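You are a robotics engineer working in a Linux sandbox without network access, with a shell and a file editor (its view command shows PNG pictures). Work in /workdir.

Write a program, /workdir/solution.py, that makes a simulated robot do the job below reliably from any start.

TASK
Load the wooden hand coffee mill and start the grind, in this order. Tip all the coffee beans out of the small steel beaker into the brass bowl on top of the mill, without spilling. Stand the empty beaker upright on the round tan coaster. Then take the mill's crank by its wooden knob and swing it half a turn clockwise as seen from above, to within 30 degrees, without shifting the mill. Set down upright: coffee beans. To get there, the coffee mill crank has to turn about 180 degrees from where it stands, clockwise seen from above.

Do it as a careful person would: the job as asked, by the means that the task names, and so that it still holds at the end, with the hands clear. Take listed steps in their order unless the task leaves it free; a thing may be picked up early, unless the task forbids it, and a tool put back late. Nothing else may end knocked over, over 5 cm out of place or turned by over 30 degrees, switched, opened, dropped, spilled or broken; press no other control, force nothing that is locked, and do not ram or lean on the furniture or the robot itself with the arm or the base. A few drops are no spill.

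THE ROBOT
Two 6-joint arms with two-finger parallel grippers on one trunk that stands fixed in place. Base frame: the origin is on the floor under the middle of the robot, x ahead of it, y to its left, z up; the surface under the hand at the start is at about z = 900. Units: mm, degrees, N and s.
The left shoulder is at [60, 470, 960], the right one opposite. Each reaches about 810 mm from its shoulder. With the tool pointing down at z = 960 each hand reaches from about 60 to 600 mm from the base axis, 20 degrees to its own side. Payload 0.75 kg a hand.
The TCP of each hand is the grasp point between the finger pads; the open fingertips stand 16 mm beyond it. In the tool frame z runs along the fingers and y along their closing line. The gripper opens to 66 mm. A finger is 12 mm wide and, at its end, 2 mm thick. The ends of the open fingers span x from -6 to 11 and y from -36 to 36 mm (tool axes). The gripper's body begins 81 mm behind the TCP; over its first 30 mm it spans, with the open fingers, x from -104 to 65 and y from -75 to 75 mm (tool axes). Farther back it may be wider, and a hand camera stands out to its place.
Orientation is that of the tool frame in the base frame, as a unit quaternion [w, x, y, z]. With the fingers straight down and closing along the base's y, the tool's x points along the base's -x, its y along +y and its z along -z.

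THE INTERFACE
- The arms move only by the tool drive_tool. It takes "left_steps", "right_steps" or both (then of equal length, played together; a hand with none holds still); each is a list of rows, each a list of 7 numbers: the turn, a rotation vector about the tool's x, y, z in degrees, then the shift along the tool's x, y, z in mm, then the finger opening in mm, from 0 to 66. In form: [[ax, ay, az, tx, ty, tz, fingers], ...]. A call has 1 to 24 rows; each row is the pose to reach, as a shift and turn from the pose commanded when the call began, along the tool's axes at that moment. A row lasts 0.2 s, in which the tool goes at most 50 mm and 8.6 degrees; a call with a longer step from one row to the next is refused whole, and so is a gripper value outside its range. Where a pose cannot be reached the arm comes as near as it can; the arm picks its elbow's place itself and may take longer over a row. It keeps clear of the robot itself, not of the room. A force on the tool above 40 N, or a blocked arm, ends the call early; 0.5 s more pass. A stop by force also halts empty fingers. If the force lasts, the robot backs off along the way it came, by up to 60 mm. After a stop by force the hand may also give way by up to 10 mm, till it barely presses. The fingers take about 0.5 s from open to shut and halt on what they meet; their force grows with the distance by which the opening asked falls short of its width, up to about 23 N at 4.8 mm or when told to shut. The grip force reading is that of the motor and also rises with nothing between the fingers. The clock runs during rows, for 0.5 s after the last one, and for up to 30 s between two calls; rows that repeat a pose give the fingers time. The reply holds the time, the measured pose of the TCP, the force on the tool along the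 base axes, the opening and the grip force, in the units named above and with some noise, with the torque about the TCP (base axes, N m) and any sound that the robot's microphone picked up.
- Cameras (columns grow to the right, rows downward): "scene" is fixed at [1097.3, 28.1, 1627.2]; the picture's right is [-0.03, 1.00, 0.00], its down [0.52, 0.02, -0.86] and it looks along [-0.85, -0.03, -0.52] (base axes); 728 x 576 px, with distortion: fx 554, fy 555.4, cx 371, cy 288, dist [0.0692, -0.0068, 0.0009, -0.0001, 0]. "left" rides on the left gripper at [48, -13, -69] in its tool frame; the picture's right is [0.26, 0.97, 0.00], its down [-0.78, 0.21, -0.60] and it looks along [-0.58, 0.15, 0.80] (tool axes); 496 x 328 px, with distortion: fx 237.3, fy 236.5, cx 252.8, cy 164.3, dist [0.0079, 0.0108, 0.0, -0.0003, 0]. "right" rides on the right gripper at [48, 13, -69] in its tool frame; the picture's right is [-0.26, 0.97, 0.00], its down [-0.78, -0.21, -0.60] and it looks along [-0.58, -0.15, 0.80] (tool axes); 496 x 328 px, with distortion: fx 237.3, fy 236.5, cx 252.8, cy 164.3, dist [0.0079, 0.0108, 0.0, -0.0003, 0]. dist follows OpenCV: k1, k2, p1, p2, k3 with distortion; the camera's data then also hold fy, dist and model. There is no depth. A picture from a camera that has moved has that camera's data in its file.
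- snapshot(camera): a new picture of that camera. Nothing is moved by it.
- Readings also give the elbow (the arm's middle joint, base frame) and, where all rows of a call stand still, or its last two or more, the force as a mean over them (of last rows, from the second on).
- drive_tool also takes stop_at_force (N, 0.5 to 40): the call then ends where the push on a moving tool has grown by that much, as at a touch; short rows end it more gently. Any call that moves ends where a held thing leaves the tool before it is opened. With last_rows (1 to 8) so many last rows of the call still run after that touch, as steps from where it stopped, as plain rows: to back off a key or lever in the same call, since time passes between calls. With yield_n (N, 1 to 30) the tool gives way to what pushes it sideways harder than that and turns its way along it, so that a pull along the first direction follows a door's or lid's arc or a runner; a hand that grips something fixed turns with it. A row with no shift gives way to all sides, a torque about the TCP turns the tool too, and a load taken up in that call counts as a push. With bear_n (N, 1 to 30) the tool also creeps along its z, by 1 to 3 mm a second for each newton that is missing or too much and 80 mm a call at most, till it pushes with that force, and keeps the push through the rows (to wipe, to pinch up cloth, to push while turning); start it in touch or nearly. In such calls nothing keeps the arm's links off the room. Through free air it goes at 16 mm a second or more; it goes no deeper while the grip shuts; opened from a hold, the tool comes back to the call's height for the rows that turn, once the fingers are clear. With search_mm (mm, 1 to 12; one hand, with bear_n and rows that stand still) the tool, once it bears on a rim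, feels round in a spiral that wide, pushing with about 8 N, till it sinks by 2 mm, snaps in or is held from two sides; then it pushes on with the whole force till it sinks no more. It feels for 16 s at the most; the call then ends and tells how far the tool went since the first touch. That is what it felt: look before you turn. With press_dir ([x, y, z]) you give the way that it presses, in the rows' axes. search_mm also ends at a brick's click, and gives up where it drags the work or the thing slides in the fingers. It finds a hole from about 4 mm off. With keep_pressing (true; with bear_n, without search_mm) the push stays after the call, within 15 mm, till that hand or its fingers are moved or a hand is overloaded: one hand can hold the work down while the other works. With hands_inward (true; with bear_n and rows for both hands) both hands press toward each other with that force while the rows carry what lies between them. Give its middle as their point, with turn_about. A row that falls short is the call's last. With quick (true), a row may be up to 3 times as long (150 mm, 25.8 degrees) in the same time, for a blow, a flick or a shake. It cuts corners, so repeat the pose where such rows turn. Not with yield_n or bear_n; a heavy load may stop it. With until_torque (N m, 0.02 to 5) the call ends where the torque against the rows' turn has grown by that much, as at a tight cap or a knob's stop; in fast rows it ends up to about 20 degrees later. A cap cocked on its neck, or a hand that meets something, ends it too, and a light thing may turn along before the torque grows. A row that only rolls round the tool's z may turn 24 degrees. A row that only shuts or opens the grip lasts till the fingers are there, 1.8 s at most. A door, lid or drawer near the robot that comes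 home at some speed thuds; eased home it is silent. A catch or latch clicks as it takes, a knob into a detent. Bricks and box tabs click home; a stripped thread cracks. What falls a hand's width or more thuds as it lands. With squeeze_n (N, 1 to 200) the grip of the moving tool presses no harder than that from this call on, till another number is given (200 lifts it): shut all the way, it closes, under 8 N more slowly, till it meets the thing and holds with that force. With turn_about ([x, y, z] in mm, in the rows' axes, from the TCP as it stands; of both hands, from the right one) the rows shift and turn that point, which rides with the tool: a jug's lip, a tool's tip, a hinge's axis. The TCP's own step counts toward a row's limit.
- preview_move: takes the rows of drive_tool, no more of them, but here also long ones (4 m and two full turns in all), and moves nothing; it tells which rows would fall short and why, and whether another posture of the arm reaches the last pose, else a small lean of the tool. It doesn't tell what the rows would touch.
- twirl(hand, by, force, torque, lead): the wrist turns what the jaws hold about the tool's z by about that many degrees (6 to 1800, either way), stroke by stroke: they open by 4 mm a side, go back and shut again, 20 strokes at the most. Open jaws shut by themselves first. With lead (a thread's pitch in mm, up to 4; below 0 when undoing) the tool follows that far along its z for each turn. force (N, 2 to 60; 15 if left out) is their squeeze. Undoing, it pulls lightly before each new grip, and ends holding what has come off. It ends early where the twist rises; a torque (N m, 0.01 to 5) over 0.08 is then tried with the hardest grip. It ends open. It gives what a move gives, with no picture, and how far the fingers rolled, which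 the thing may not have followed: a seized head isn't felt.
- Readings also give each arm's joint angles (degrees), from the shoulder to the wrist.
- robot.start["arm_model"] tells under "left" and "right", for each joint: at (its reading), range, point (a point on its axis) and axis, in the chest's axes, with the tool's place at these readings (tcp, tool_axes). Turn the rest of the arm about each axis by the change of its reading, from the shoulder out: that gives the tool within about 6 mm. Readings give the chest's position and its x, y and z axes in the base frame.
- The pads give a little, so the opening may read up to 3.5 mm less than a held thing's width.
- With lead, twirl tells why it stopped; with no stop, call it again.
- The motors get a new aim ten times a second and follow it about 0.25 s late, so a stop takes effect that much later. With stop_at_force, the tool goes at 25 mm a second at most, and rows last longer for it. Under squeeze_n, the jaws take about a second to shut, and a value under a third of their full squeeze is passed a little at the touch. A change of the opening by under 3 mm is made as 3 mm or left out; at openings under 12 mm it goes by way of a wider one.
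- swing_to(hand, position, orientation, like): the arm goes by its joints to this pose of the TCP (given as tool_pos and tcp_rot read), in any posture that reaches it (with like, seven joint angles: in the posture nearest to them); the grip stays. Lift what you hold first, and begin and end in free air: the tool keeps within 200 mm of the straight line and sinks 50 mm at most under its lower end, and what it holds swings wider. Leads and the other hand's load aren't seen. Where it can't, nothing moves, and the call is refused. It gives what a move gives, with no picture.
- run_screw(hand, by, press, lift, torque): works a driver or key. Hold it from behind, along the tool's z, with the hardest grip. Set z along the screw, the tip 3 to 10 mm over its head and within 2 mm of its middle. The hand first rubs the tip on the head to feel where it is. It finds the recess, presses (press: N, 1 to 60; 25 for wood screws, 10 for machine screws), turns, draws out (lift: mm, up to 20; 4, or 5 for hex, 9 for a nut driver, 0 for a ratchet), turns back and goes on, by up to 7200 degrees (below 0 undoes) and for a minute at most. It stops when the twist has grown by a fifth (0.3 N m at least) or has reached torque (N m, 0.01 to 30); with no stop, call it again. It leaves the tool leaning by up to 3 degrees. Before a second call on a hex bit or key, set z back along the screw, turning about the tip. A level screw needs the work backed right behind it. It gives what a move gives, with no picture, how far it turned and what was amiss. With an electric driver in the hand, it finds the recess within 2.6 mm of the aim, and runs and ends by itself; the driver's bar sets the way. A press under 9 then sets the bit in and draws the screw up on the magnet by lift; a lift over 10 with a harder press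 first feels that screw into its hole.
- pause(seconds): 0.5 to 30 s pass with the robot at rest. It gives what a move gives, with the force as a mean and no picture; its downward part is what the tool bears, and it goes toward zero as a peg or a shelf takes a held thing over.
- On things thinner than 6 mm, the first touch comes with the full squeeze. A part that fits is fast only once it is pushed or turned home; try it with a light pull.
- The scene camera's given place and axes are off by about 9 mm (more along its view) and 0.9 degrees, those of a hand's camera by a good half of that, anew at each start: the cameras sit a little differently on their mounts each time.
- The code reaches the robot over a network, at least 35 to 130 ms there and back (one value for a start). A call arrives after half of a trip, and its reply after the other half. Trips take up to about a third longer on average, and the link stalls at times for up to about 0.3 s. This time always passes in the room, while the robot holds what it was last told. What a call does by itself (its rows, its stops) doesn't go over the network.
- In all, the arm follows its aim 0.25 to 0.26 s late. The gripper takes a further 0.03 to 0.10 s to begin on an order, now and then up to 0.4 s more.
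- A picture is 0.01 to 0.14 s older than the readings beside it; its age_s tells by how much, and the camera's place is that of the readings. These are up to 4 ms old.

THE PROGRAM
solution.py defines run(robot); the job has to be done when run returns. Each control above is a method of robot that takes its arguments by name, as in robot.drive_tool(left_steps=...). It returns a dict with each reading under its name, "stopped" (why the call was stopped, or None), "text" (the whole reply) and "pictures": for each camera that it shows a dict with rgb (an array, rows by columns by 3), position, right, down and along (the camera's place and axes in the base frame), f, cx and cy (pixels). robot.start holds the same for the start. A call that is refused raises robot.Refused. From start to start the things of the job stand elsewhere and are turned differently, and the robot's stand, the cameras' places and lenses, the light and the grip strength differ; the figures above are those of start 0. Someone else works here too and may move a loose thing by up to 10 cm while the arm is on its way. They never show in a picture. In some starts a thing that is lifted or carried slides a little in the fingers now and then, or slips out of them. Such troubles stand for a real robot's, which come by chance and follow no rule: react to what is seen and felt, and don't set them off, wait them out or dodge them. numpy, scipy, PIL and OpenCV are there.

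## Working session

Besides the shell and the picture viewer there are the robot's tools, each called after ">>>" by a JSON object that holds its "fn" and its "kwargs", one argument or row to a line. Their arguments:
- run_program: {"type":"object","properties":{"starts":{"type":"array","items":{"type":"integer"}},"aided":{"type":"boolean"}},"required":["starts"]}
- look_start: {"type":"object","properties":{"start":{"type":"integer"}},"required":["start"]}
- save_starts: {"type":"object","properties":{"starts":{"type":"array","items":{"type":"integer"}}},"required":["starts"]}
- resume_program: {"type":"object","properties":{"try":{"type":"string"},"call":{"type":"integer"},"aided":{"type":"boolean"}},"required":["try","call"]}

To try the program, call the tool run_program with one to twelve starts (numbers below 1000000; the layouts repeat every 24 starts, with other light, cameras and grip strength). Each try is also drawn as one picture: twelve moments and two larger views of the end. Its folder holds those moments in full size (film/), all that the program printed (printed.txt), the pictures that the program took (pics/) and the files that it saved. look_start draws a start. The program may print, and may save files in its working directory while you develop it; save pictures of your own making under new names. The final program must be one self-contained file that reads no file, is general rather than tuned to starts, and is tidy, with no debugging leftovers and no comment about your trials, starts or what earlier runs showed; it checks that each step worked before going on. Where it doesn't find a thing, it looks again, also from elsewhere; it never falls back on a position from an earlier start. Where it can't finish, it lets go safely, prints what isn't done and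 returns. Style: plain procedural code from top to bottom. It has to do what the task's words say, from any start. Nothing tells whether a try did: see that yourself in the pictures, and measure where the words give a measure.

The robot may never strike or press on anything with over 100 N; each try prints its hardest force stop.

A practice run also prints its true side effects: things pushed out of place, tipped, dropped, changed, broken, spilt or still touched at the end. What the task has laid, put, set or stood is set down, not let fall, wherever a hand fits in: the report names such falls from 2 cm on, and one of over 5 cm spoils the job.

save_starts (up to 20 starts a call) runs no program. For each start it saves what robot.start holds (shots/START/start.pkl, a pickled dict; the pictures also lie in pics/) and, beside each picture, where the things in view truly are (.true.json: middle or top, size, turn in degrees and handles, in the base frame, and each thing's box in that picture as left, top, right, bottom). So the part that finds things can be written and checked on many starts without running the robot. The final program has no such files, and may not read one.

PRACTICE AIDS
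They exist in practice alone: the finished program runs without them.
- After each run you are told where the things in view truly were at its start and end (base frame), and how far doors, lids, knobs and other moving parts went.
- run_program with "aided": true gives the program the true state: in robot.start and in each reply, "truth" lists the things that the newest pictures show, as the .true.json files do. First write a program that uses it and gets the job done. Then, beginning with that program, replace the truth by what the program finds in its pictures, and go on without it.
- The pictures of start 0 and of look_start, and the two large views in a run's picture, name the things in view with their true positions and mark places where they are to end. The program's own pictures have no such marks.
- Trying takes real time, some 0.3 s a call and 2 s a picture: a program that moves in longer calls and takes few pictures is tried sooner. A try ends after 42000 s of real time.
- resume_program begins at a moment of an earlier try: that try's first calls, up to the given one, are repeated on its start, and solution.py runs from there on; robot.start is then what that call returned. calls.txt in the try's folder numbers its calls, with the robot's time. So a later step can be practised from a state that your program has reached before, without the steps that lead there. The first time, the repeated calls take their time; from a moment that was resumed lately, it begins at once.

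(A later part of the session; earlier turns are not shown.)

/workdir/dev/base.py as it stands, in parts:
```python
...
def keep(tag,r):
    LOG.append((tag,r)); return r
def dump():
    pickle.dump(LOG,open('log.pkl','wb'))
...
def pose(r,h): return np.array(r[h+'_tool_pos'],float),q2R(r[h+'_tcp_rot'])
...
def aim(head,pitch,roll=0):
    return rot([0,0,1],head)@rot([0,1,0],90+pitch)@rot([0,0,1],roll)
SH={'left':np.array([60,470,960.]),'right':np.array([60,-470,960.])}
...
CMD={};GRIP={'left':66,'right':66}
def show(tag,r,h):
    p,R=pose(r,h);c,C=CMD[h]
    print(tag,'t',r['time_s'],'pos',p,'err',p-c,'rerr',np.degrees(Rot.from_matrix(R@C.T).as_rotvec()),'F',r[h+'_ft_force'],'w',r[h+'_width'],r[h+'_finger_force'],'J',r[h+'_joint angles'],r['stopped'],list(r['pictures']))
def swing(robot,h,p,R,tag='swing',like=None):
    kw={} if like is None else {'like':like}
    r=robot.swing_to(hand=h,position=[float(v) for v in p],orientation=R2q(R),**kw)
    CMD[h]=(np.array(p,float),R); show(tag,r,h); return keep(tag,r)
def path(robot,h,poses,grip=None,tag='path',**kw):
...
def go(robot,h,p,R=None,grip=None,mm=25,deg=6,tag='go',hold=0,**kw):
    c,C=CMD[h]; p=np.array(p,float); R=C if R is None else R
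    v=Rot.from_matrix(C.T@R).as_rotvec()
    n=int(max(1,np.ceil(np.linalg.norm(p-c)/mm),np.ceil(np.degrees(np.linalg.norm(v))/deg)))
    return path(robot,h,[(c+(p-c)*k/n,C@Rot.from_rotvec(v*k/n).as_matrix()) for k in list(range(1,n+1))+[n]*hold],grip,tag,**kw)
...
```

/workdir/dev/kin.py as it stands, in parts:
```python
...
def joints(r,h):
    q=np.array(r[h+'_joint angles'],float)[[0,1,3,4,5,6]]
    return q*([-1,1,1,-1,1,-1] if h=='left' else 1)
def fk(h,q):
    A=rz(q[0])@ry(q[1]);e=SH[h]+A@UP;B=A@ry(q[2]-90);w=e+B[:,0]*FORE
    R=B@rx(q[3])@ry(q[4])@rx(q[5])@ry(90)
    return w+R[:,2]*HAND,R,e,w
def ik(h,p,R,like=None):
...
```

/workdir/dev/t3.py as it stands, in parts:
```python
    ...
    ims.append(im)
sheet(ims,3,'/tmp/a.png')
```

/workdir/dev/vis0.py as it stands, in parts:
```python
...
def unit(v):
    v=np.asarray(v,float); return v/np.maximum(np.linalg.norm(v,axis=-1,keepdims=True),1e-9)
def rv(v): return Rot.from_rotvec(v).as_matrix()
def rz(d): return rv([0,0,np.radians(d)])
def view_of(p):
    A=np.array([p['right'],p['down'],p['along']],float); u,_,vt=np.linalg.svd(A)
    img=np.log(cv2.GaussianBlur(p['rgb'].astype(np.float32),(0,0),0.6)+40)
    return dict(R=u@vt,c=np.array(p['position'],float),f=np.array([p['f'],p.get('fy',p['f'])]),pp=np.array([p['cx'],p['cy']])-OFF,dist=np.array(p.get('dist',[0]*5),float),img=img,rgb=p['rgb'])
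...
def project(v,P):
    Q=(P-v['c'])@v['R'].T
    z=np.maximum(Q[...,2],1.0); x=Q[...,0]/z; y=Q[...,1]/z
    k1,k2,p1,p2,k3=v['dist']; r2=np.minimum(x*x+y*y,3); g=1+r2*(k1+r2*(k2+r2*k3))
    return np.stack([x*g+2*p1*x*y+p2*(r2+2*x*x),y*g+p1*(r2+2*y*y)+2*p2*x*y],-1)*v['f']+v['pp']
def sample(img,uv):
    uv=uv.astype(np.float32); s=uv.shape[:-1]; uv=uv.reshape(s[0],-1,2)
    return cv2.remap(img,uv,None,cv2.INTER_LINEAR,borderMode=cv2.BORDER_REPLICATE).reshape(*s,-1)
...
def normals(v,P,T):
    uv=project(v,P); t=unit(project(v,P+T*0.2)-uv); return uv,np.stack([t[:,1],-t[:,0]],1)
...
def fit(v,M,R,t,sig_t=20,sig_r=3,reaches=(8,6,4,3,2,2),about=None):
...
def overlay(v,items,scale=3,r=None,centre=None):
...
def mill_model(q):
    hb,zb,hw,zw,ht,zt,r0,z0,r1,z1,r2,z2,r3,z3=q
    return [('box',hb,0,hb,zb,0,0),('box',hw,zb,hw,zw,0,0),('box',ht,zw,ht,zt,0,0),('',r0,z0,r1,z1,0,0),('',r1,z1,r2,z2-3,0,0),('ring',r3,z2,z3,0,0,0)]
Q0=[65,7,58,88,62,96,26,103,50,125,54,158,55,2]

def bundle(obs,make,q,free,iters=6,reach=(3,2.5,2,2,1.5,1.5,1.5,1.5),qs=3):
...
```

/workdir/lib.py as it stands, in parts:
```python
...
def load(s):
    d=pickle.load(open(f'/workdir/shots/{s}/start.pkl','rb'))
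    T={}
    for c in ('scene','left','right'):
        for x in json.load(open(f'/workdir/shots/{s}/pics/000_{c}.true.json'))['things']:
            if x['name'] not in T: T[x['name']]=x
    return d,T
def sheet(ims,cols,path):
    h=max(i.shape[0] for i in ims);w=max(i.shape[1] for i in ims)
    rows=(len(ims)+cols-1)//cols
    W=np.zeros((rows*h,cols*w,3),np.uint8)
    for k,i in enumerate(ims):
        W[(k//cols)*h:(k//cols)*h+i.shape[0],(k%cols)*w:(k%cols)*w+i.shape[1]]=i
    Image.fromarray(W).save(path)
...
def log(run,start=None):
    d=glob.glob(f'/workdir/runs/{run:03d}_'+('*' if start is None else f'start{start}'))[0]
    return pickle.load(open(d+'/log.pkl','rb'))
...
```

```bash
cd /workdir; python3 - <<'EOF'
s=open('dev/vis0.py').read()
s=s.replace("img=np.log(cv2.GaussianBlur(p['rgb'].astype(np.float32),(0,0),0.6)+40)","img=cv2.GaussianBlur(p['rgb'].astype(np.float32),(0,0),0.5)/140")
s+='''
def finger_edges(w):
    P=[];T=[];pol=[]
    for s in (-1,1):
        y=w/2
        for A,B,sg,k in (([8.75,y,16],[-0.96,y-.08,15.85],1,np.linspace(.25,.75,6)),([-0.96,y-.08,15.85],[-15.5,y+3.96,-24],1,np.linspace(.08,1,14)),([8.75,y+2.06,16],[16.8,y+19.4,-24],-1,np.linspace(.08,.7,14))):
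            A,B=np.array(A)*[1,s,1],np.array(B)*[1,s,1];P.append(A+k[:,None]*(B-A));T.append(np.tile(unit(B-A)*-s*sg,(len(k),1)))
    return np.vstack(P),np.vstack(T)
def q2R(q): return Rot.from_quat([q[1],q[2],q[3],q[0]]).as_matrix()
def calibrate(p,r,h):
    v=view_of(p);R=q2R(r[h+'_tcp_rot']);c0=R.T@(v['c']-r[h+'_tool_pos']);R0=v['R']@R
    mv=lambda x:dict(v,c=c0+x[3:],R=R0@rv(np.radians(x[:3])))
    P,T=finger_edges(r[h+'_width']);x=np.zeros(6);SIG=np.array([.5]*3+[4.]*3)
    for reach in (30,25,20,12,8,5,3,2,2):
        uv,n=normals(mv(x),P,T)
        s=np.arange(-reach-1,reach+1.01,.5);pr=sample(v['img'],uv[:,None]+s[None,:,None]*n[:,None]).mean(2)
        g=(pr[:,2:]-pr[:,:-2]);s=s[1:-1];sc=g/(np.minimum(pr[:,2:],pr[:,:-2])+.1)
        i=sc[:,1:-1].argmax(1)+1;j=np.arange(len(i))
        for _ in range(2): i=np.clip(i+(g[j,i+1]>g[j,i])*1-(g[j,i-1]>g[j,i])*1,1,len(s)-2)
        a,b,c=g[j,i-1],g[j,i],g[j,i+1];tg=uv+n*(s[i]+.5*np.clip(.5*(a-c)/np.minimum(a-2*b+c,-1e-6),-1,1))[:,None];wt=np.clip(b/.12,0,1)
        res=lambda x:((project(mv(x),P)-tg)*n).sum(1)*wt;sg=max(.4,reach/6)
        for it in range(3):
            r_=res(x);w=1/(1+(r_/sg)**2)/sg**2/4;J=np.stack([(res(x+e*1e-3)-r_)/1e-3 for e in np.eye(6)],1)
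            x=x-np.linalg.solve(J.T@(J*w[:,None])+np.diag(SIG**-2),J.T@(w*r_)+x/SIG**2)
    m=mv(x);M=np.zeros(v['img'].shape[:2],np.float32)
    for s in (-1,1):
        y=r[h+'_width']/2;Q=np.array([[8.75,y,16],[8.75,y+2,16],[-1,y,16],[-24,y+6.5,-48],[21.6,y+30,-48],[21.6,y+6,-48]])*[1,s,1]
        cv2.fillConvexPoly(M,cv2.convexHull(project(m,Q).astype(np.int32)),1)
    return dict(c=m['c'],R=m['R'],mask=cv2.dilate(M,np.ones((7,7))),q=np.median(abs(res(x))))
def hand_view(p,r,h,cal):
    v=view_of(p);R=q2R(r[h+'_tcp_rot']);v['c']=R@cal['c']+r[h+'_tool_pos'];v['R']=cal['R']@R.T;v['mask']=cal['mask'];return v
'''
s=s.replace("Q0=[65,7,58,88,62,96,26,103,50,125,54,158,55,2]","Q0=[65.0, 9.73, 57.96, 87.46, 62.03, 96.34, 25.92, 103.2, 49.53, 122.76, 52.57, 160.3, 55.38, 2.17]")
open('dev/vis0.py','w').write(s)
EOF
cat > dev/t4.py <<'EOF'
import sys; sys.path[:0]=['/workdir','/workdir/dev']
from lib import *; from vis0 import *
np.set_printoptions(precision=1,suppress=True)
obs=[];M=mill_model(Q0)
for run,st in ((3,0),(4,1),(4,2),(4,4),(4,5)):
    L=log(run,st);s=L[0][1];cal={h:calibrate(s['pictures'][h],s,h) for h in('left','right')}
    m=[x for x in s['truth'] if x['name']=='coffee mill'][0];t0=np.array([*m['centre'][:2],900.]);R0=rz(m['yaw']-90)
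    for i,(t,r) in enumerate(L):
        if t[:4] in('mill','look') and len(r['pictures'])==1 and 'scene' not in r['pictures'] and t not in('mill2_left','look5_right'):
            h=list(r['pictures'])[0];rd=L[i-1][1];v=hand_view(r['pictures'][h],rd,h,cal[h])
            best=max((fit(v,M,R0,t0+v['R'][0]*a+v['R'][1]*b,sig_t=8,about=v['c'],reaches=(12,10,8,6,4,3,2)) for a,b in [(0,0),(20,0),(-20,0),(0,20),(0,-20)]),key=lambda f:f[2])
            obs.append(dict(v=v,R=best[0],t=best[1],t0=t0,R0=R0,rd=rd,h=h,st=st,q=best[2]))
print(np.round([o['q'] for o in obs],2).tolist())
obs=[o for o in obs if o['q']>.6];n=len(obs)
for s in range(40):
    d,T=load(s); v=view_of(d['pictures']['scene']); m=T['coffee mill']; t0=np.array([*m['centre'][:2],900.]);R0=rz(m['yaw']-90)
    best=max((fit(v,M,R0,t0+v['R'][0]*a+v['R'][1]*b,sig_r=1,reaches=(8,6,4,3,2)) for a,b in [(0,0),(12,0),(-12,0),(0,12),(0,-12)]),key=lambda f:f[2])
    if best[2]>0.6: obs.append(dict(v=v,R=best[0],t=best[1],sr=1,t0=t0,R0=R0))
q=bundle(obs[:n],mill_model,Q0,list(range(1,14)),8)
for o in obs[n:]: o['R'],o['t'],o['q']=fit(o['v'],mill_model(q),o['R'],o['t'],sig_t=50,sig_r=1,reaches=(2,2,1.5))
E=np.array([o['v']['R']@(o['t']-o['t0']) for o in obs[n:]]);print('scene err cam frame',len(E),E.mean(0),E.std(0))
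out=[]
for o in obs[:n]:
    h=o['h'];p=np.array(o['rd'][h+'_tool_pos']);R=q2R(o['rd'][h+'_tcp_rot']);D=o['R0']@o['R'].T
    pt=D@(p-o['t'])+o['t0'];Rt=D@R
    out.append(dict(st=o['st'],h=h,rd=o['rd'],p=pt,R=Rt))
    print(o['st'],h[0],np.delete(o['rd'][h+'_joint angles'],2).round().astype(int),'dp',pt-p,'dr',np.degrees(Rot.from_matrix(D).as_rotvec()),round(o['q'],2))
pickle.dump(out,open('/tmp/kin.pkl','wb'))
EOF
python3 dev/t4.py | sed -n '1p;9,$p'
```

```text
[0.76, 0.57, 0.69, 0.46, 0.71, 0.78, 0.79, 0.79, 0.76, 0.77, 0.8, 0.67, 0.79, 0.72, 0.69, 0.72, 0.76, 0.69, 0.8, 0.74, 0.75, 0.8, 0.69, 0.53, 0.7, 0.76, 0.69, 0.67, 0.65, 0.77, 0.85, 0.83, 0.69, 0.76, 0.76, 0.75, 0.7, 0.66, 0.77, 0.8, 0.71, 0.77, 0.79]
7 [65.0, 9.76, 58.0, 85.7, 62.17, 96.23, 27.34, 101.34, 51.09, 124.88, 54.14, 161.66, 56.66, 1.65] 0.81
scene err cam frame 39 [ 2.1 -0.3 11.1] [10.2  8.3 12.2]
0 r [ 49 -22 100  -1  87   1] dp [-2.  -0.9  3.9] dr [ 0.  -3.6  0.9] 0.83
0 r [ 48 -35 134  -1  37   1] dp [-5.2  2.1  5. ] dr [-0.  -3.7  1.9] 0.81
0 l [ 53  19  38  -1 109   0] dp [0.2 3.8 2.1] dr [-0.9  2.3  0.4] 0.81
0 l [  53   -2   80   -1   45 -169] dp [-3.1  7.3  3.7] dr [-1.6  1.9  1. ] 0.82
0 l [  53    9   66   -1   48 -170] dp [-3.7  6.7  6. ] dr [-1.4  1.7  1. ] 0.83
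1 r [ 24 -31 124  56  51  19] dp [-5.2 -4.   5.2] dr [-0.1 -3.5  1.8] 0.84
1 r [ 52   6  51   0  80 133] dp [-3.5 -1.8  4.1] dr [-1.  -2.   2.5] 0.86
1 r [ 70  -4  84 -35  83 -21] dp [-5.3 -1.8  2.8] dr [-1.9  0.4  2.2] 0.81
1 r [ 54  -4  82 -18  77 -40] dp [-3.1 -4.2  3.7] dr [-1.2 -0.1  3.1] 0.84
2 r [ 20 -39 126  35  58 -15] dp [ 0.7 -3.3  3.1] dr [1.7 3.1 1. ] 0.77
2 r [ 47  -3  66  -3  75 150] dp [ 1.1 -7.7 -2.8] dr [-0.1  3.1  0.3] 0.96
2 r [ 65 -50 143 -29  27 104] dp [  6.1 -11.3  -6.2] dr [-0.1  2.9 -1.9] 0.81
2 r [ 75 -27 128 -63  39 171] dp [ 10.9 -15.1  -4.3] dr [-0.1  1.8 -3.1] 0.83
2 r [ 51 -39 132  -9  20 127] dp [ 5.4 -9.3 -5.9] dr [ 0.3  3.5 -0.6] 0.81
2 r [ 47   5  49  -1 113   8] dp [ 0.8 -8.7  1.1] dr [-0.3  3.1  0.5] 0.8
2 r [ 37  15  35  -1 120 -43] dp [-0.6 -8.1  1.4] dr [0.1 3.  0.5] 0.79
2 r [ 36  -8  73  16  73 124] dp [ 0.7 -6.9 -1.9] dr [0.4 2.9 1. ] 0.91
2 r [ 28  -5  66  10 103 -36] dp [-0.3 -7.   2.4] dr [0.6 3.2 0.8] 0.81
2 r [ 14   0  66  18  94 -99] dp [ 0.4 -6.6  2.9] dr [1.5 2.9 1. ] 0.83
2 r [ 44  13  42  -1  91 155] dp [-5.1 -3.6  3. ] dr [-1.1  1.6  0.5] 0.85
2 r [ 64 -33 114 -33  70 -20] dp [  1.4 -13.4  -5.4] dr [-0.1  3.1 -1.7] 0.78
2 r [ 81 -24 121 -57  75  -6] dp [  5.2 -17.7  -4.7] dr [-0.4  1.9 -2.9] 0.82
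4 r [ 18 -19  92  44  88  30] dp [-3.7 -5.2  9.2] dr [ 2.4  1.  -1.9] 0.8
4 r [ 56 -34 116  -8  60  -6] dp [-7.3 -2.9  3.1] dr [ 2.5  1.5 -1.7] 0.78
4 r [ 68 -20 107 -21  64  20] dp [-7.6 -2.5  1.6] dr [ 2.4  1.5 -1.5] 0.73
4 r [ 23 -40 132  46  58 -19] dp [ 1.2  0.6 10.7] dr [ 1.4  2.1 -2.3] 0.78
4 r [ 33 -29 118  45  49  56] dp [-3.  -5.4  8.3] dr [ 2.5  1.6 -2.3] 0.77
4 r [ 54  -4  66  -1  75 148] dp [-6.8 -1.1  7.7] dr [ 2.   1.3 -1.5] 0.79
4 r [ 66  14  40  -6 106  76] dp [-7.8 -0.   5.5] dr [ 1.7  0.6 -1.2] 0.77
4 r [ 21 -17  92  45  81  50] dp [-5.9 -5.2  9.2] dr [ 2.3  0.8 -2.3] 0.77
4 r [ 64   8  48 -21 113 -35] dp [-7.2 -2.   4.2] dr [ 2.3  0.5 -1.1] 0.81
4 r [16  3 65 50 93 89] dp [-0.7 -7.2 10. ] dr [ 2.1  1.1 -1.3] 0.82
5 r [ 44 -29 106  15  70   1] dp [ 0.4 -8.9 -0.6] dr [-2.5 -3.8  5.1] 0.8
5 r [50  0 66 14 86 64] dp [ 1.2 -4.6  1.6] dr [-1.7 -3.7  5. ] 0.77
5 r [ 53   9  41 -16 106 -95] dp [ 2.7 -7.5  5.4] dr [-3.1 -1.2  5. ] 0.78
5 r [ 63 -10  91 -19  52 171] dp [-0.2 -3.3  3.4] dr [-4.2 -4.6  3.9] 0.8
5 l [ 42 -32 122  48  40  52] dp [-6.2 -0.1 -3. ] dr [ 2.7 -3.6 -1.7] 0.87
5 l [ 56   7  58  -5  96 -28] dp [ 1.6 -1.2  3.4] dr [ 2.1 -2.7 -0.2] 0.77
5 l [ 38  12  47  24 107  -5] dp [ 0.4  2.2 -0.9] dr [ 2.2 -2.5 -0.1] 0.77
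5 l [49  0 64 20 83 68] dp [-0.1 -2.8 -2.1] dr [ 2.4 -3.2  0.3] 0.83
```

```bash
cd /workdir; cat > dev/t5.py <<'EOF'
import sys; sys.path[:0]=['/workdir','/workdir/dev']
exec(open('dev/base.py').read());exec(open('dev/kin.py').read())
from lib import *
from scipy.optimize import least_squares
D=pickle.load(open('/tmp/kin.pkl','rb'))
MILL={0:(470,-63),1:(480,-33),2:(466,-110),4:(411,-54),5:(413,-29)}
def resid(x,G):
    out=[]
    for o in G:
        q=joints(o['rd'],o['h']);p,R,e,w=fk(o['h'],q+x[:6]);p0,R0,_,_=fk(o['h'],q);pr,Rr=pose(o['rd'],o['h'])
        p=p+pr-p0+R@x[6:9];R=R@R0.T@Rr
        m=np.array([*MILL[o['st']],900]);pt=m+(o['p']-m)*(1+x[9]/100)
        # compare at the mill, where the measurement is best
        c=m+[0,0,100];loc=o['R'].T@(c-pt)
        out.append(np.r_[p+R@loc-c,np.degrees(Rot.from_matrix(R@o['R'].T).as_rotvec())*3])
    return np.array(out)
for st,h in ((2,'right'),(4,'right'),(1,'right'),(5,'right'),(5,'left')):
    G=[o for o in D if o['st']==st and o['h']==h]
    for pri in (.01,10):
        f=least_squares(lambda x:np.r_[resid(x,G).ravel(),x[:6]/4,x[6:9]/pri,x[9]],np.zeros(10),loss='soft_l1')
        print(st,h,f.x.round(2),'rms',np.sqrt((resid(f.x,G)**2).mean(0))/[1,1,1,3,3,3])
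    if st==2: print(resid(f.x,G)/[1,1,1,3,3,3])
# friction lag
rows=[]
for st in (1,2,4,5):
    import re
    txt=open(f'runs/004_start{st}/printed.txt').read()
    prev={}
    for m in re.finditer(r'pose t \S+ pos \[(.*?)\] err \[(.*?)\] rerr \[(.*?)\].*? J \[(.*?)\]',txt):
        f=lambda s:np.array([float(a) for a in s.replace(',',' ').split()]);p,e,r,J=map(f,m.groups());h='left' if p[1]>50 else 'right'
        q=joints({h+'_joint angles':J},h);P,R,_,_=fk(h,q);qc=ik(h,P-e,Rot.from_rotvec(-np.radians(r)).as_matrix()@R,q)
        if h in prev and qc is not None and st in (2,5): print(st,'moved',np.round(q-prev[h]).astype(int),'lag',q-qc)
        prev[h]=q
EOF
python3 dev/t5.py
```

```text
2 right [-1.5  0.2 -0.5  2.2  2.4 -0.   0.  -0.   0.  -0.2] rms [1.1 1.1 2.  0.4 0.5 0.8]
2 right [-1.5  0.1 -0.4  2.3  2.4 -0.4 -0.  -1.5  2.8 -0.8] rms [1.  0.7 1.9 0.5 0.6 0.6]
[[ 0.2 -0.5  1.6 -0.3 -1.1 -0.7]
 [-1.2  0.3  0.1 -0.2 -0.3 -0.5]
 [ 0.4 -0.  -0.1 -0.8 -0.4 -0.6]
 [-0.7  0.9 -0.8 -0.5 -0.  -0.7]
 [ 1.6 -1.5  1.6 -0.8 -0.8 -1.1]
 [-2.  -0.4  0.   0.1 -0.5 -0.2]
 [-1.  -0.6 -0.7  0.  -0.3 -0.1]
 [-1.2  0.5  1.9 -0.2 -0.6 -0.7]
 [-0.3 -0.1 -0.1 -0.  -0.7 -0.4]
 [ 0.   0.6 -1.3 -0.3 -0.8 -0.4]
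 [-1.3  0.1 -6.   0.8  1.  -0.4]
 [-0.3  0.9  0.3 -0.6 -0.2 -0.4]
 [-0.2  0.9 -0.6 -0.6  0.2 -0.7]]
4 right [-0.6 -0.8  0.9  1.7 -1.   1.6 -0.   0.  -0.  -1.8] rms [1.3 1.7 1.  0.3 0.4 0.3]
4 right [-0.6 -0.8  0.7  1.8 -0.9  1.7  1.   1.1 -6.6  0.1] rms [1.  1.3 0.8 0.4 0.4 0.3]
1 right [-0.3 -0.5  0.1  0.8  0.3 -4.   0.   0.  -0.  -0.9] rms [1.5 0.5 0.8 0.1 0.2 0.4]
1 right [-0.3 -0.1 -0.3  0.7  0.3 -3.7  2.   1.9 -5.   0.3] rms [1.  0.4 0.8 0.2 0.3 0.3]
5 right [ 0.2 -0.3  0.6 -1.4 -0.1 -6.2  0.  -0.   0.  -1.4] rms [0.5 0.8 0.8 0.2 0.3 0.2]
5 right [-0.  -0.2  0.5 -1.2 -0.  -6.3  1.5 -0.2 -2.1 -0.7] rms [0.8 0.6 0.8 0.2 0.2 0.1]
5 left [-1.4  0.4 -0.6  3.6  0.1  0.8 -0.  -0.  -0.  -0.7] rms [0.8 0.7 1.3 0.2 0.3 0.4]
5 left [-1.4  0.5 -0.6  3.7  0.1  0.7  0.8 -0.9 -2.1 -0.2] rms [0.7 0.7 1.4 0.2 0.3 0.3]
2 moved [ 26  37 -60 -37  16 165] lag [ 0.1 -0.1  0.2 -0.3  0.2 -0.2]
2 moved [ 18 -47  76 -27 -48 -45] lag [ 0.8  0.9 -0.2 -2.7  0.8  2.8]
2 moved [ 10  23 -15 -33  12  67] lag [ 0.2 -0.2  0.7 -0.4  0.3  0.2]
2 moved [-23 -12   4  54 -19 -44] lag [ 0.9  0.9 -0.2 -3.8  0.3  3. ]
2 moved [  -5   44  -83    8   93 -120] lag [ 0.8 -0.2  0.2 -0.8 -0.2  0.3]
2 moved [-10  10 -14   0   7 -51] lag [ 0.5  0.  -0.2 -0.5  0.2  0.4]
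2 moved [ -1 -21  35  15 -43 154] lag [ 0.6  1.4 -0.4 -0.9  0.2 -0. ]
2 moved [ 0 -2  3  2 -3 13] lag [ 0.5  1.6 -0.7 -0.6  0.7 -0.2]
2 moved [  -8    3   -7   -5   29 -160] lag [ 0.5 -0.4  0.4 -0.3 -0.5  0.5]
2 moved [-14   5   0   8  -8 -62] lag [ 0.3 -0.3 -0.1 -0.3  0.3  0.2]
2 moved [ 22  10 -18 -14  -2 184] lag [ 0.  -0.  -0.1 -0.2  0.6 -0.4]
2 moved [ 8  4 -6 -5 -1 69] lag [ 0.1 -0.1  0.2 -0.3  0.2 -0.4]
2 moved [  16  -35   56  -25  -16 -135] lag [ 0.4  1.2 -0.3 -0.6  0.6  0.6]
2 moved [  5 -11  17  -8  -5 -39] lag [ 0.7  0.9 -0.1 -0.9  0.7  0.9]
2 moved [  9   8  18 -34 -13  31] lag [ 0.  -0.4 -0.2 -0.1  0.8 -0.3]
2 moved [  7   0 -11  10  17 -17] lag [ 0.2 -0.3  0.6 -0.4  0.2  0.3]
5 moved [  7  30 -40  -1  16  63] lag [ 0.2 -0.3  0.7 -0.7 -0.2 -0.1]
5 moved [   3    9  -24  -28   19 -153] lag [ 0.6 -0.   0.2 -0.7  0.1  0.6]
5 moved [ 0  0 -1 -2  1 -6] lag [ 0.7 -0.   0.3 -1.   0.1  0.5]
5 moved [  7 -12  32  -2 -35 173] lag [ 0.4  1.7 -0.3 -0.6  0.5 -0. ]
5 moved [  4  -7  18  -1 -19  94] lag [ 0.4  1.4  0.1 -0.8  0.4  0.1]
5 moved [-14  39 -64  53  56  80] lag [-0.3 -0.3  0.9  0.6 -0.5 -0.3]
5 moved [ 19   5 -10 -29  11 -23] lag [-0.6  0.1 -0.   0.8  0.   0.2]
5 moved [-12 -12  17   4 -23 -73] lag [-0.3  1.4  0.1  0.6  0.1  0. ]
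```

```bash
cd /workdir; python3 - <<'EOF'
s=open('dev/base.py').read()
s=s.replace("    print(tag,'t',r['time_s']","    r['cmd']={k:v for k,v in CMD.items()}\n    if VERBOSE: print(tag,'t',r['time_s']").replace("LOG=[]","LOG=[];VERBOSE=0")
open('dev/base.py','w').write(s)
EOF
cat > dev/e3.py <<'EOF'
def run(robot):
    s=robot.start; keep('start',s)
    for h in SH: CMD[h]=pose(s,h)
    try:
        h='right'
        for name,p,R in (('crank',[400,-100,1220],aim(47,20)),('mid',[330,-250,1080],aim(40,15)),('far',[280,200,1000],aim(72,15))):
            q0=ik(h,np.array(p,float),R)
            if name=='far': 
                go(robot,h,[200,-200,1120],aim(65,15));go(robot,h,[230,200,1100],aim(75,15))
            swing(robot,h,np.array(p,float),R,tag='sync')
            for j in range(6):
                for d in (1.5,3,2.5,2,1.5,1,0.5,0,-1.5,-3,-2.5,-2,-1.5,-1,-.5,0):
                    q=q0.copy();q[j]+=d
                    path(robot,h,[fk(h,q)[:2]],tag=f'{name} {j} {d}')
            keep('pause',robot.pause(seconds=3))
    finally:
        dump()
EOF
cat dev/base.py dev/kin.py dev/e3.py > solution.py
```

```text
(no output)
```

>>> {"fn": "run_program", "kwargs": {
  "starts": [9]
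}}

```text
start 9: the program ran to its end; ended at 250 s after 296 calls; force stops 0; side effects: none; picture: runs/005_start9/film.png
truly, at the start (base frame, mm): coffee bean cup middle [492.0, -229.0, 943.0], turned 179.0 degrees; coffee mill middle [503.0, 7.0, 992.0], turned 71.0 degrees; coaster middle [500.0, 177.0, 903.0], turned 128.0 degrees; coffee mill crank middle [550.0, 35.0, 1113.0], turned to 40.0 degrees (shut 0.0, open 360.0); egg cup middle [380.0, -518.0, 924.0], turned 90.0 degrees; kitchen scale tare button middle [619.0, 445.0, 919.0], slid to -0.0 (shut 0.0, open 2.0); wooden spoon middle [610.0, -540.0, 908.0], turned -87.0 degrees; water jug middle [631.0, -292.0, 975.0], turned -100.0 degrees
truly, at the end (base frame, mm): coffee bean cup middle [492.0, -229.0, 943.0], turned 179.0 degrees; coffee mill middle [503.0, 7.0, 992.0], turned 71.0 degrees; coaster middle [500.0, 177.0, 903.0], turned 128.0 degrees; coffee mill crank middle [550.0, 35.0, 1113.0], turned to 40.0 degrees (shut 0.0, open 360.0); coffee grounds box middle [518.0, 2.0, 940.0], turned 71.0 degrees; kitchen scale tare button middle [619.0, 445.0, 919.0], slid to -0.0 (shut 0.0, open 2.0)
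truly, parts that move: coffee mill crank turns from 0 (shut) to 360 (open) degrees: 40 at the start, 40 to 40 on the way, 40 at the end; kitchen scale tare button slides from 0 (shut) to 2 (open) mm: -0 at the start, -0 to -0 on the way, -0 at the end
```

```bash
cd /workdir; cat > dev/t6.py <<'EOF'
import sys; sys.path[:0]=['/workdir','/workdir/dev']
exec(open('dev/base.py').read());exec(open('dev/kin.py').read())
from lib import *
L=log(int(sys.argv[1]));h='right';out={}
for t,r in L[1:]:
    if t=='pause': print('pause',joints(r,h)-qc)
    if 'cmd' not in r: continue
    q=joints(r,h);qc=ik(h,*r['cmd'][h],q)
    if t=='sync': print('sync',q,q-qc,r['text'][:60].replace('\n',' '))
    w=t.split()
    if len(w)==3: out.setdefault((w[0],int(w[1])),[]).append((q-qc)[int(w[1])])
for k,v in out.items(): print(k,' '.join('%5.1f'%a for a in v))
EOF
python3 dev/t6.py 5
```

```text
sync [47.6 -8.1 93.8 -1.7 25.   1.8] [-0.1  0.2 -0.1 -0.2  0.6  0.2] time_s: 2.4 left_tool_pos: [300.2, 469.7, 1158.0] left_tcp_r
pause [ 0.   0.6  0.3 -0.5  0.3  0.2]
sync [ 38.3 -34.2 146.1 -17.3  -5.6  16.5] [ 0.2  1.1 -0.2 -0.7  0.7  0.5] time_s: 82.3 left_tool_pos: [300.6, 469.7, 1157.9] left_tcp_
pause [-0.1  0.3  0.4 -0.8  0.2  0.6]
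sync [ 72.3  38.5  72.2  14.8  -4.7 -12.1] [  0.5   0.3  -0.6  17.1   1.3 -14.3] time_s: 170.1 left_tool_pos: [300.6, 469.7, 1157.9] left_tcp
pause [-0.1  1.   0.4 -2.5  0.1  2.4]
('crank', 0)  -0.2  -0.1   0.1   0.1   0.1   0.0   0.0   0.1   0.0   0.2   0.0  -0.2  -0.1  -0.1  -0.1  -0.2
('crank', 1)   0.2  -0.0   0.5   1.0   1.5   2.0   1.9   1.9   1.8   1.9   1.4   0.9   0.4   0.1   0.1   0.1
('crank', 2)  -0.0  -0.1   0.6   1.0   1.0   1.0   0.9   1.0   0.7   0.7   0.2   0.1  -0.1   0.2  -0.0  -0.1
('crank', 3)   0.2  -0.1   0.0   0.1   0.2   0.1   0.0   0.1   0.3   0.5   0.0  -0.1  -0.8   0.3   0.7   0.9
('crank', 4)   0.0  -0.6   0.2   0.3   0.5   0.7   0.2   0.3   0.6   0.8   0.0  -0.4  -0.3   0.1  -0.2  -0.5
('crank', 5)  -0.4  -0.9  -0.4   0.1  -0.4   0.1   0.9   0.2   0.5   0.7   0.3  -0.2  -0.9  -0.3  -0.7   0.2
('mid', 0)  -0.3  -0.3   0.2   0.2   0.3   0.1  -0.1  -0.0   0.2   0.2  -0.0   0.3   0.2   0.1   0.2   0.1
('mid', 1)  -0.2  -0.2   0.3   0.8   1.1   1.1   1.1   1.1   0.9   1.0   0.4  -0.1  -0.1  -0.1  -0.1  -0.2
('mid', 2)  -0.2  -0.3   0.4   0.8   1.0   0.7   0.9   0.9   1.1   1.1   0.5   0.1   0.2  -0.1   0.1  -0.1
('mid', 3)  -0.1   0.3   0.1   1.1  -0.9  -0.6   1.3  -0.6   1.0   1.2   0.9  -0.3  -3.3  -1.1  -1.1  -2.0
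('mid', 4)  -0.0  -0.1   0.7   0.8   0.8   0.6   0.9   0.9   0.9   0.2  -0.4  -0.3   0.3   0.3  -0.2  -0.3
('mid', 5)  -0.5   1.8   0.4   3.1   3.4   2.8   3.5   4.3   1.3   2.1   1.4   2.1   1.6   2.5   3.3  -0.3
('far', 0)  -0.2  -0.1   0.0   0.0   0.1   0.0  -0.1   0.0  -0.1   0.0  -0.2  -0.2  -0.2  -0.1  -0.2  -0.1
('far', 1)   0.2   0.4   0.9   1.4   1.9   2.4   2.9   3.0   2.9   2.8   2.3   1.8   1.3   0.8   0.4   0.4
('far', 2)   0.1  -0.0   0.5   0.8   0.8   0.9   0.9   0.9   0.9   1.1   0.5  -0.0   0.1  -0.2  -0.2  -0.1
('far', 3)   0.7   0.8   2.4   0.1  -1.1  -0.2   1.5   0.4   1.1   1.0  -0.3  -3.1  -0.1  -2.4  -0.9  -1.2
('far', 4)  -0.4  -0.0   0.5   0.4   0.6   0.8   0.4   0.3   0.8   0.6  -0.0  -0.3  -0.1  -0.0  -0.5  -0.2
('far', 5)  -0.8  -1.3   2.3   2.5   1.5   0.6  -1.2   0.8   0.3   0.5   2.0  -1.8  -1.4  -0.1  -0.6   2.3
```

```bash
cd /workdir; cat > dev/t7.py <<'EOF'
import sys; sys.path[:0]=['/workdir','/workdir/dev']
from lib import *; from vis0 import *
import vis0
np.set_printoptions(precision=1,suppress=True)
Q=np.array([65.0, 9.76, 58.0, 85.7, 62.17, 96.23, 27.34, 101.34, 51.09, 124.88, 54.14, 161.66, 56.66, 1.65])*0.99
M=mill_model(Q);obs=[]
for run,st in ((3,0),(4,1),(4,2),(4,4),(4,5)):
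    L=log(run,st);s=L[0][1];cal={h:calibrate(s['pictures'][h],s,h) for h in('left','right')}
    T={x['name']:x for x in s['truth']};m=T['coffee mill'];t0=np.array([*m['centre'][:2],900.]);R0=rz(m['yaw']-90)
    for i,(t,r) in enumerate(L):
        if t[:4] in('mill','look') and len(r['pictures'])==1 and 'scene' not in r['pictures'] and t not in('mill2_left','look5_right'):
            h=list(r['pictures'])[0];rd=L[i-1][1];v=hand_view(r['pictures'][h],rd,h,cal[h])
            R,t,q=max((fit(v,M,R0,t0+v['R'][0]*a+v['R'][1]*b,sig_t=8,about=v['c'],reaches=(12,10,8,6,4,3,2,1.5)) for a,b in [(0,0),(20,0),(-20,0),(0,20),(0,-20)]),key=lambda f:f[2])
            if q>.65:
                v['c']=R.T@(v['c']-t);v['R']=v['R']@R
                obs.append(dict(v=v,st=st,cup=R0.T@(np.array([*T['coffee bean cup']['centre'][:2],900])-t0),coaster=R0.T@(np.array([*T['coaster']['centre'][:2],900])-t0)))
pickle.dump(obs,open('/tmp/obs.pkl','wb'));print(len(obs))
EOF
python3 dev/t7.py; cat > dev/t8.py <<'EOF'
import sys; sys.path[:0]=['/workdir','/workdir/dev']
from lib import *; from vis0 import *
obs=pickle.load(open('/tmp/obs.pkl','rb'))
# rectify pictures on the vertical planes through the crank and the bridge
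def plane(v,az,r0,r1,z0,z1,k=4):
    r,z=np.meshgrid(np.arange(r0,r1,1/k),np.arange(z1,z0,-1/k));d=rz(az)[:,0]
    im=sample(v['rgb'],project(v,r[...,None]*d+z[...,None]*[0,0,1])).copy()
    for a in range(int(np.ceil(r0/20))*20,r1,20): im[::3,(a-r0)*k]=(0,255,0);cv2.putText(im,str(a),((a-r0)*k+2,12),0,.4,(255,0,0),1)
    for a in range(int(np.ceil(z0/20))*20,z1,20): im[(z1-a)*k,::3]=(0,255,0);cv2.putText(im,str(a),(0,(z1-a)*k-2),0,.4,(255,0,0),1)
    return im
ims=[]
for az in (50,180):
    n=rz(az)[:,1];sc=[abs(unit(o['v']['c']-rz(az)[:,0]*35-[0,0,200])@n) for o in obs]
    for i in np.argsort(sc)[::-1][:3]: ims.append(plane(obs[i]['v'],az,-25,95,140,255));print(az,round(sc[i],2),obs[i]['v']['c'].round())
sheet(ims,3,'/tmp/a.png')
EOF
python3 dev/t8.py
```

```text
42Traceback (most recent call last):
  File "/workdir/dev/t8.py", line 14, in <module>
    for i in np.argsort(sc)[::-1][:3]: ims.append(plane(obs[i]['v'],az,-25,95,140,255));print(az,round(sc[i],2),obs[i]['v']['c'].round())
                                                  ~~~~~^^^^^^^^^^^^^^^^^^^^^^^^^^^^^^^
  File "/workdir/dev/t8.py", line 9, in plane
    for a in range(int(np.ceil(z0/20))*20,z1,20): im[(z1-a)*k,::3]=(0,255,0);cv2.putText(im,str(a),(0,(z1-a)*k-2),0,.4,(255,0,0),1)
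                                                  ~~^^^^^^^^^^^^^^
IndexError: index 460 is out of bounds for axis 0 with size 460
```

View /tmp/a.png

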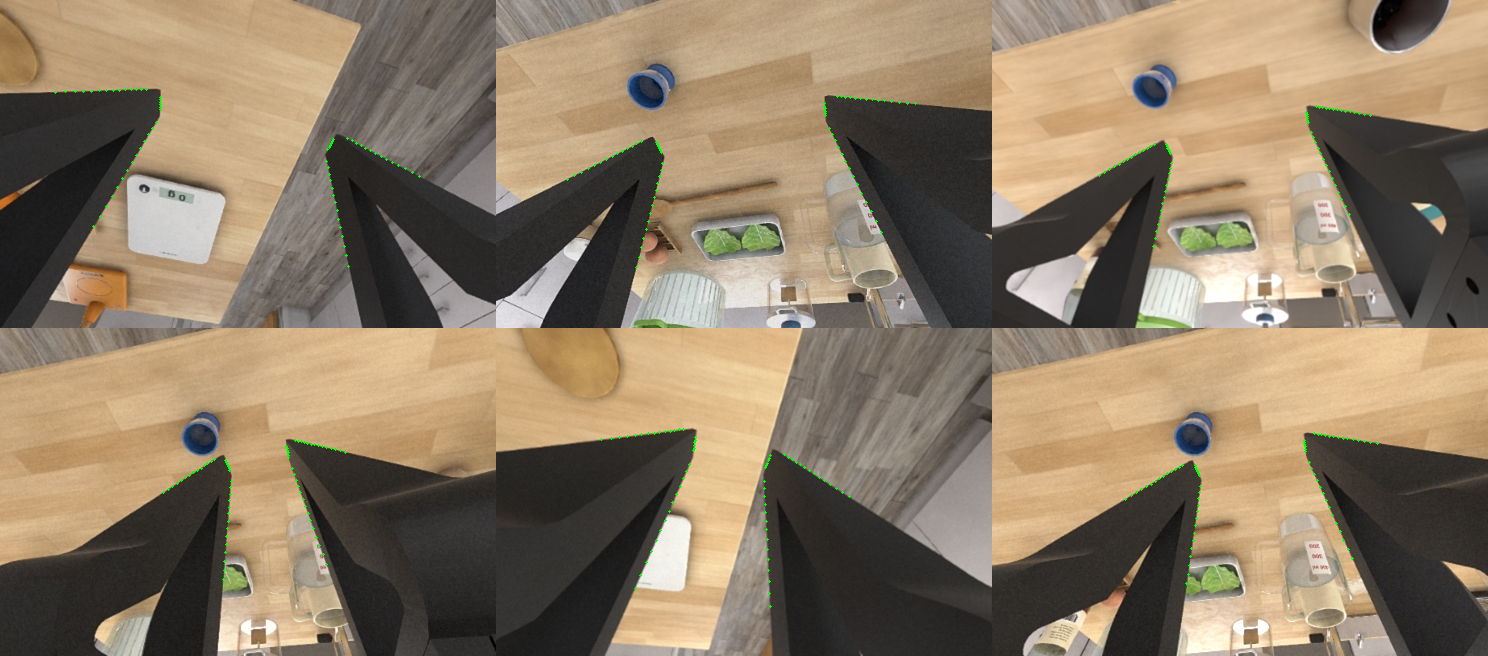

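```bash
cd /workdir; sed -i 's/-25,95,140,255/-25,95,139,254/' dev/t8.py; python3 dev/t8.py
```

```text
50 0.88 [-177.  215.  349.]
50 0.86 [-300.  107.  299.]
50 0.85 [-192.  170.  354.]
180 0.97 [-118. -323.  227.]
180 0.96 [ -82. -342.  286.]
180 0.96 [-120. -315.  238.]
```

View /tmp/a.png

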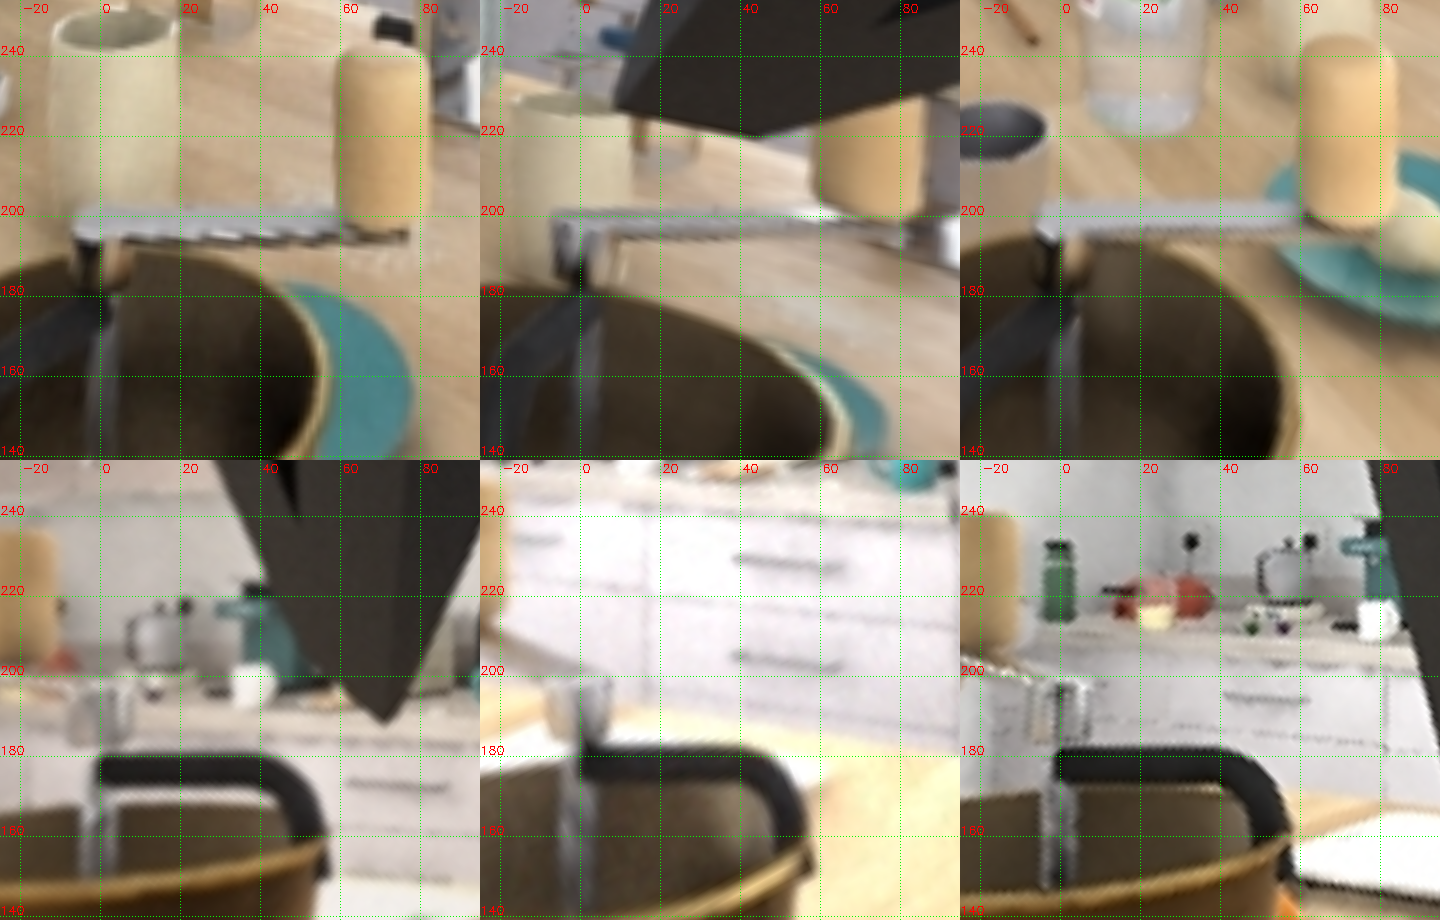

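```bash
cd /workdir; cat > dev/t9.py <<'EOF'
import sys; sys.path[:0]=['/workdir','/workdir/dev']
from lib import *; from vis0 import *
np.set_printoptions(precision=1,suppress=True)
obs=pickle.load(open('/tmp/obs.pkl','rb'))
cup=lambda q:[('b',q[0],q[4],q[1],82,0,0),('ring',31-q[2],q[3],q[2],0,0,0)]
q=[27,30.5,1,84,0];O=[]
for o in obs:
    v=o['v'];u=project(v,o['cup']+np.array([[0,0,0],[0,0,85.]]))
    if not((u>15).all() and (u<[480,313]).all()) or sample(v['mask'],u[:,None]).max()>0: continue
    R,t,s=fit(v,cup(q),np.eye(3),o['cup'],sig_t=3,sig_r=.5,reaches=(4,3,2,1.5))
    if s>.5: O.append(dict(v=v,R=R,t=t,sr=.5,t0=o['cup']))
q=bundle(O,cup,q,[0,1,2,3],6,reach=[2,2,1.5,1.5,1.5,1.5])
for o in O: print(o['v']['R']@(o['t']-o['t0']),round(np.linalg.norm(o['t']-o['v']['c'])),round(o['q'],2),end='; ')
O.sort(key=lambda o:np.linalg.norm(o['t']-o['v']['c']))
ims=[overlay(o['v'],[(cup(q),o['R'],o['t'])],380) for o in O[:4]]
co=lambda q:[('bt',47,0,47,7,0,0)]
k=0
for o in obs:
    v=o['v'];u=project(v,o['coaster'][None])
    if not((u>15).all() and (u<[480,313]).all()) or sample(v['mask'],u[:,None]).max()>0: continue
    R,t,s=fit(v,co(0),np.eye(3),o['coaster'],sig_t=3,sig_r=.5,reaches=(4,3,2,1.5))
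    if s>.5 and k<4: k+=1;ims.append(overlay(v,[(co(0),R,t)],380));print(t-o['coaster'])
sheet(ims,4,'/tmp/a.png')
EOF
python3 dev/t9.py
```

```text
0 [26.98, 30.76, 0.83, 84.89, 0.0] 0.772
1 [27.19, 31.07, 0.61, 85.96, 0.0] 0.816
2 [27.42, 31.41, 0.41, 87.09, 0.0] 0.859
3 [27.72, 31.92, 0.1, 88.76, 0.0] 0.873
4 [27.77, 32.16, 0.02, 89.64, 0.0] 0.888
5 [27.75, 32.37, 0.0, 90.19, 0.0] 0.893
[ 0.9 -5.2 14.1] 349 0.91; [ 0.9 -3.  10.6] 256 0.85; [ 5.5 -1.2 29.5] 500 0.83; [ 3.1  3.2 34.9] 488 0.89; [ 1.2  7.2 42.2] 540 0.81; [-11.5  -5.1  15.5] 324 0.92; [ 4.7  6.8 32.9] 480 0.97; [-5.1  6.6 22.1] 366 0.92; [-1.6  8.7 22.6] 363 0.94; [ 1.5  8.5 33. ] 473 0.97; [ 6.3  5.3 33.3] 486 0.97; [-16.3  -3.2  25.8] 427 0.93; [-4.7 -3.2 10. ] 295 0.84; [-1.  10.6 39.2] 498 0.96; [-15.6  -5.4  29.6] 474 0.91; [-13.5  -4.1  14.7] 428 0.86; [ 8.  13.3 42.6] 514 0.89; [-12.6 -30.2  63.1] 707 0.8; [-7.   4.7 58.8] 659 0.84; [-17.    2.2  61.7] 692 0.86; [-17.7 -18.5  45.1] 656 0.89; [-0.   2.  -0.3]
[ 1.4  1.  -0.4]
[ 4.  -0.5  0.4]
[2.  1.5 0.9]
```

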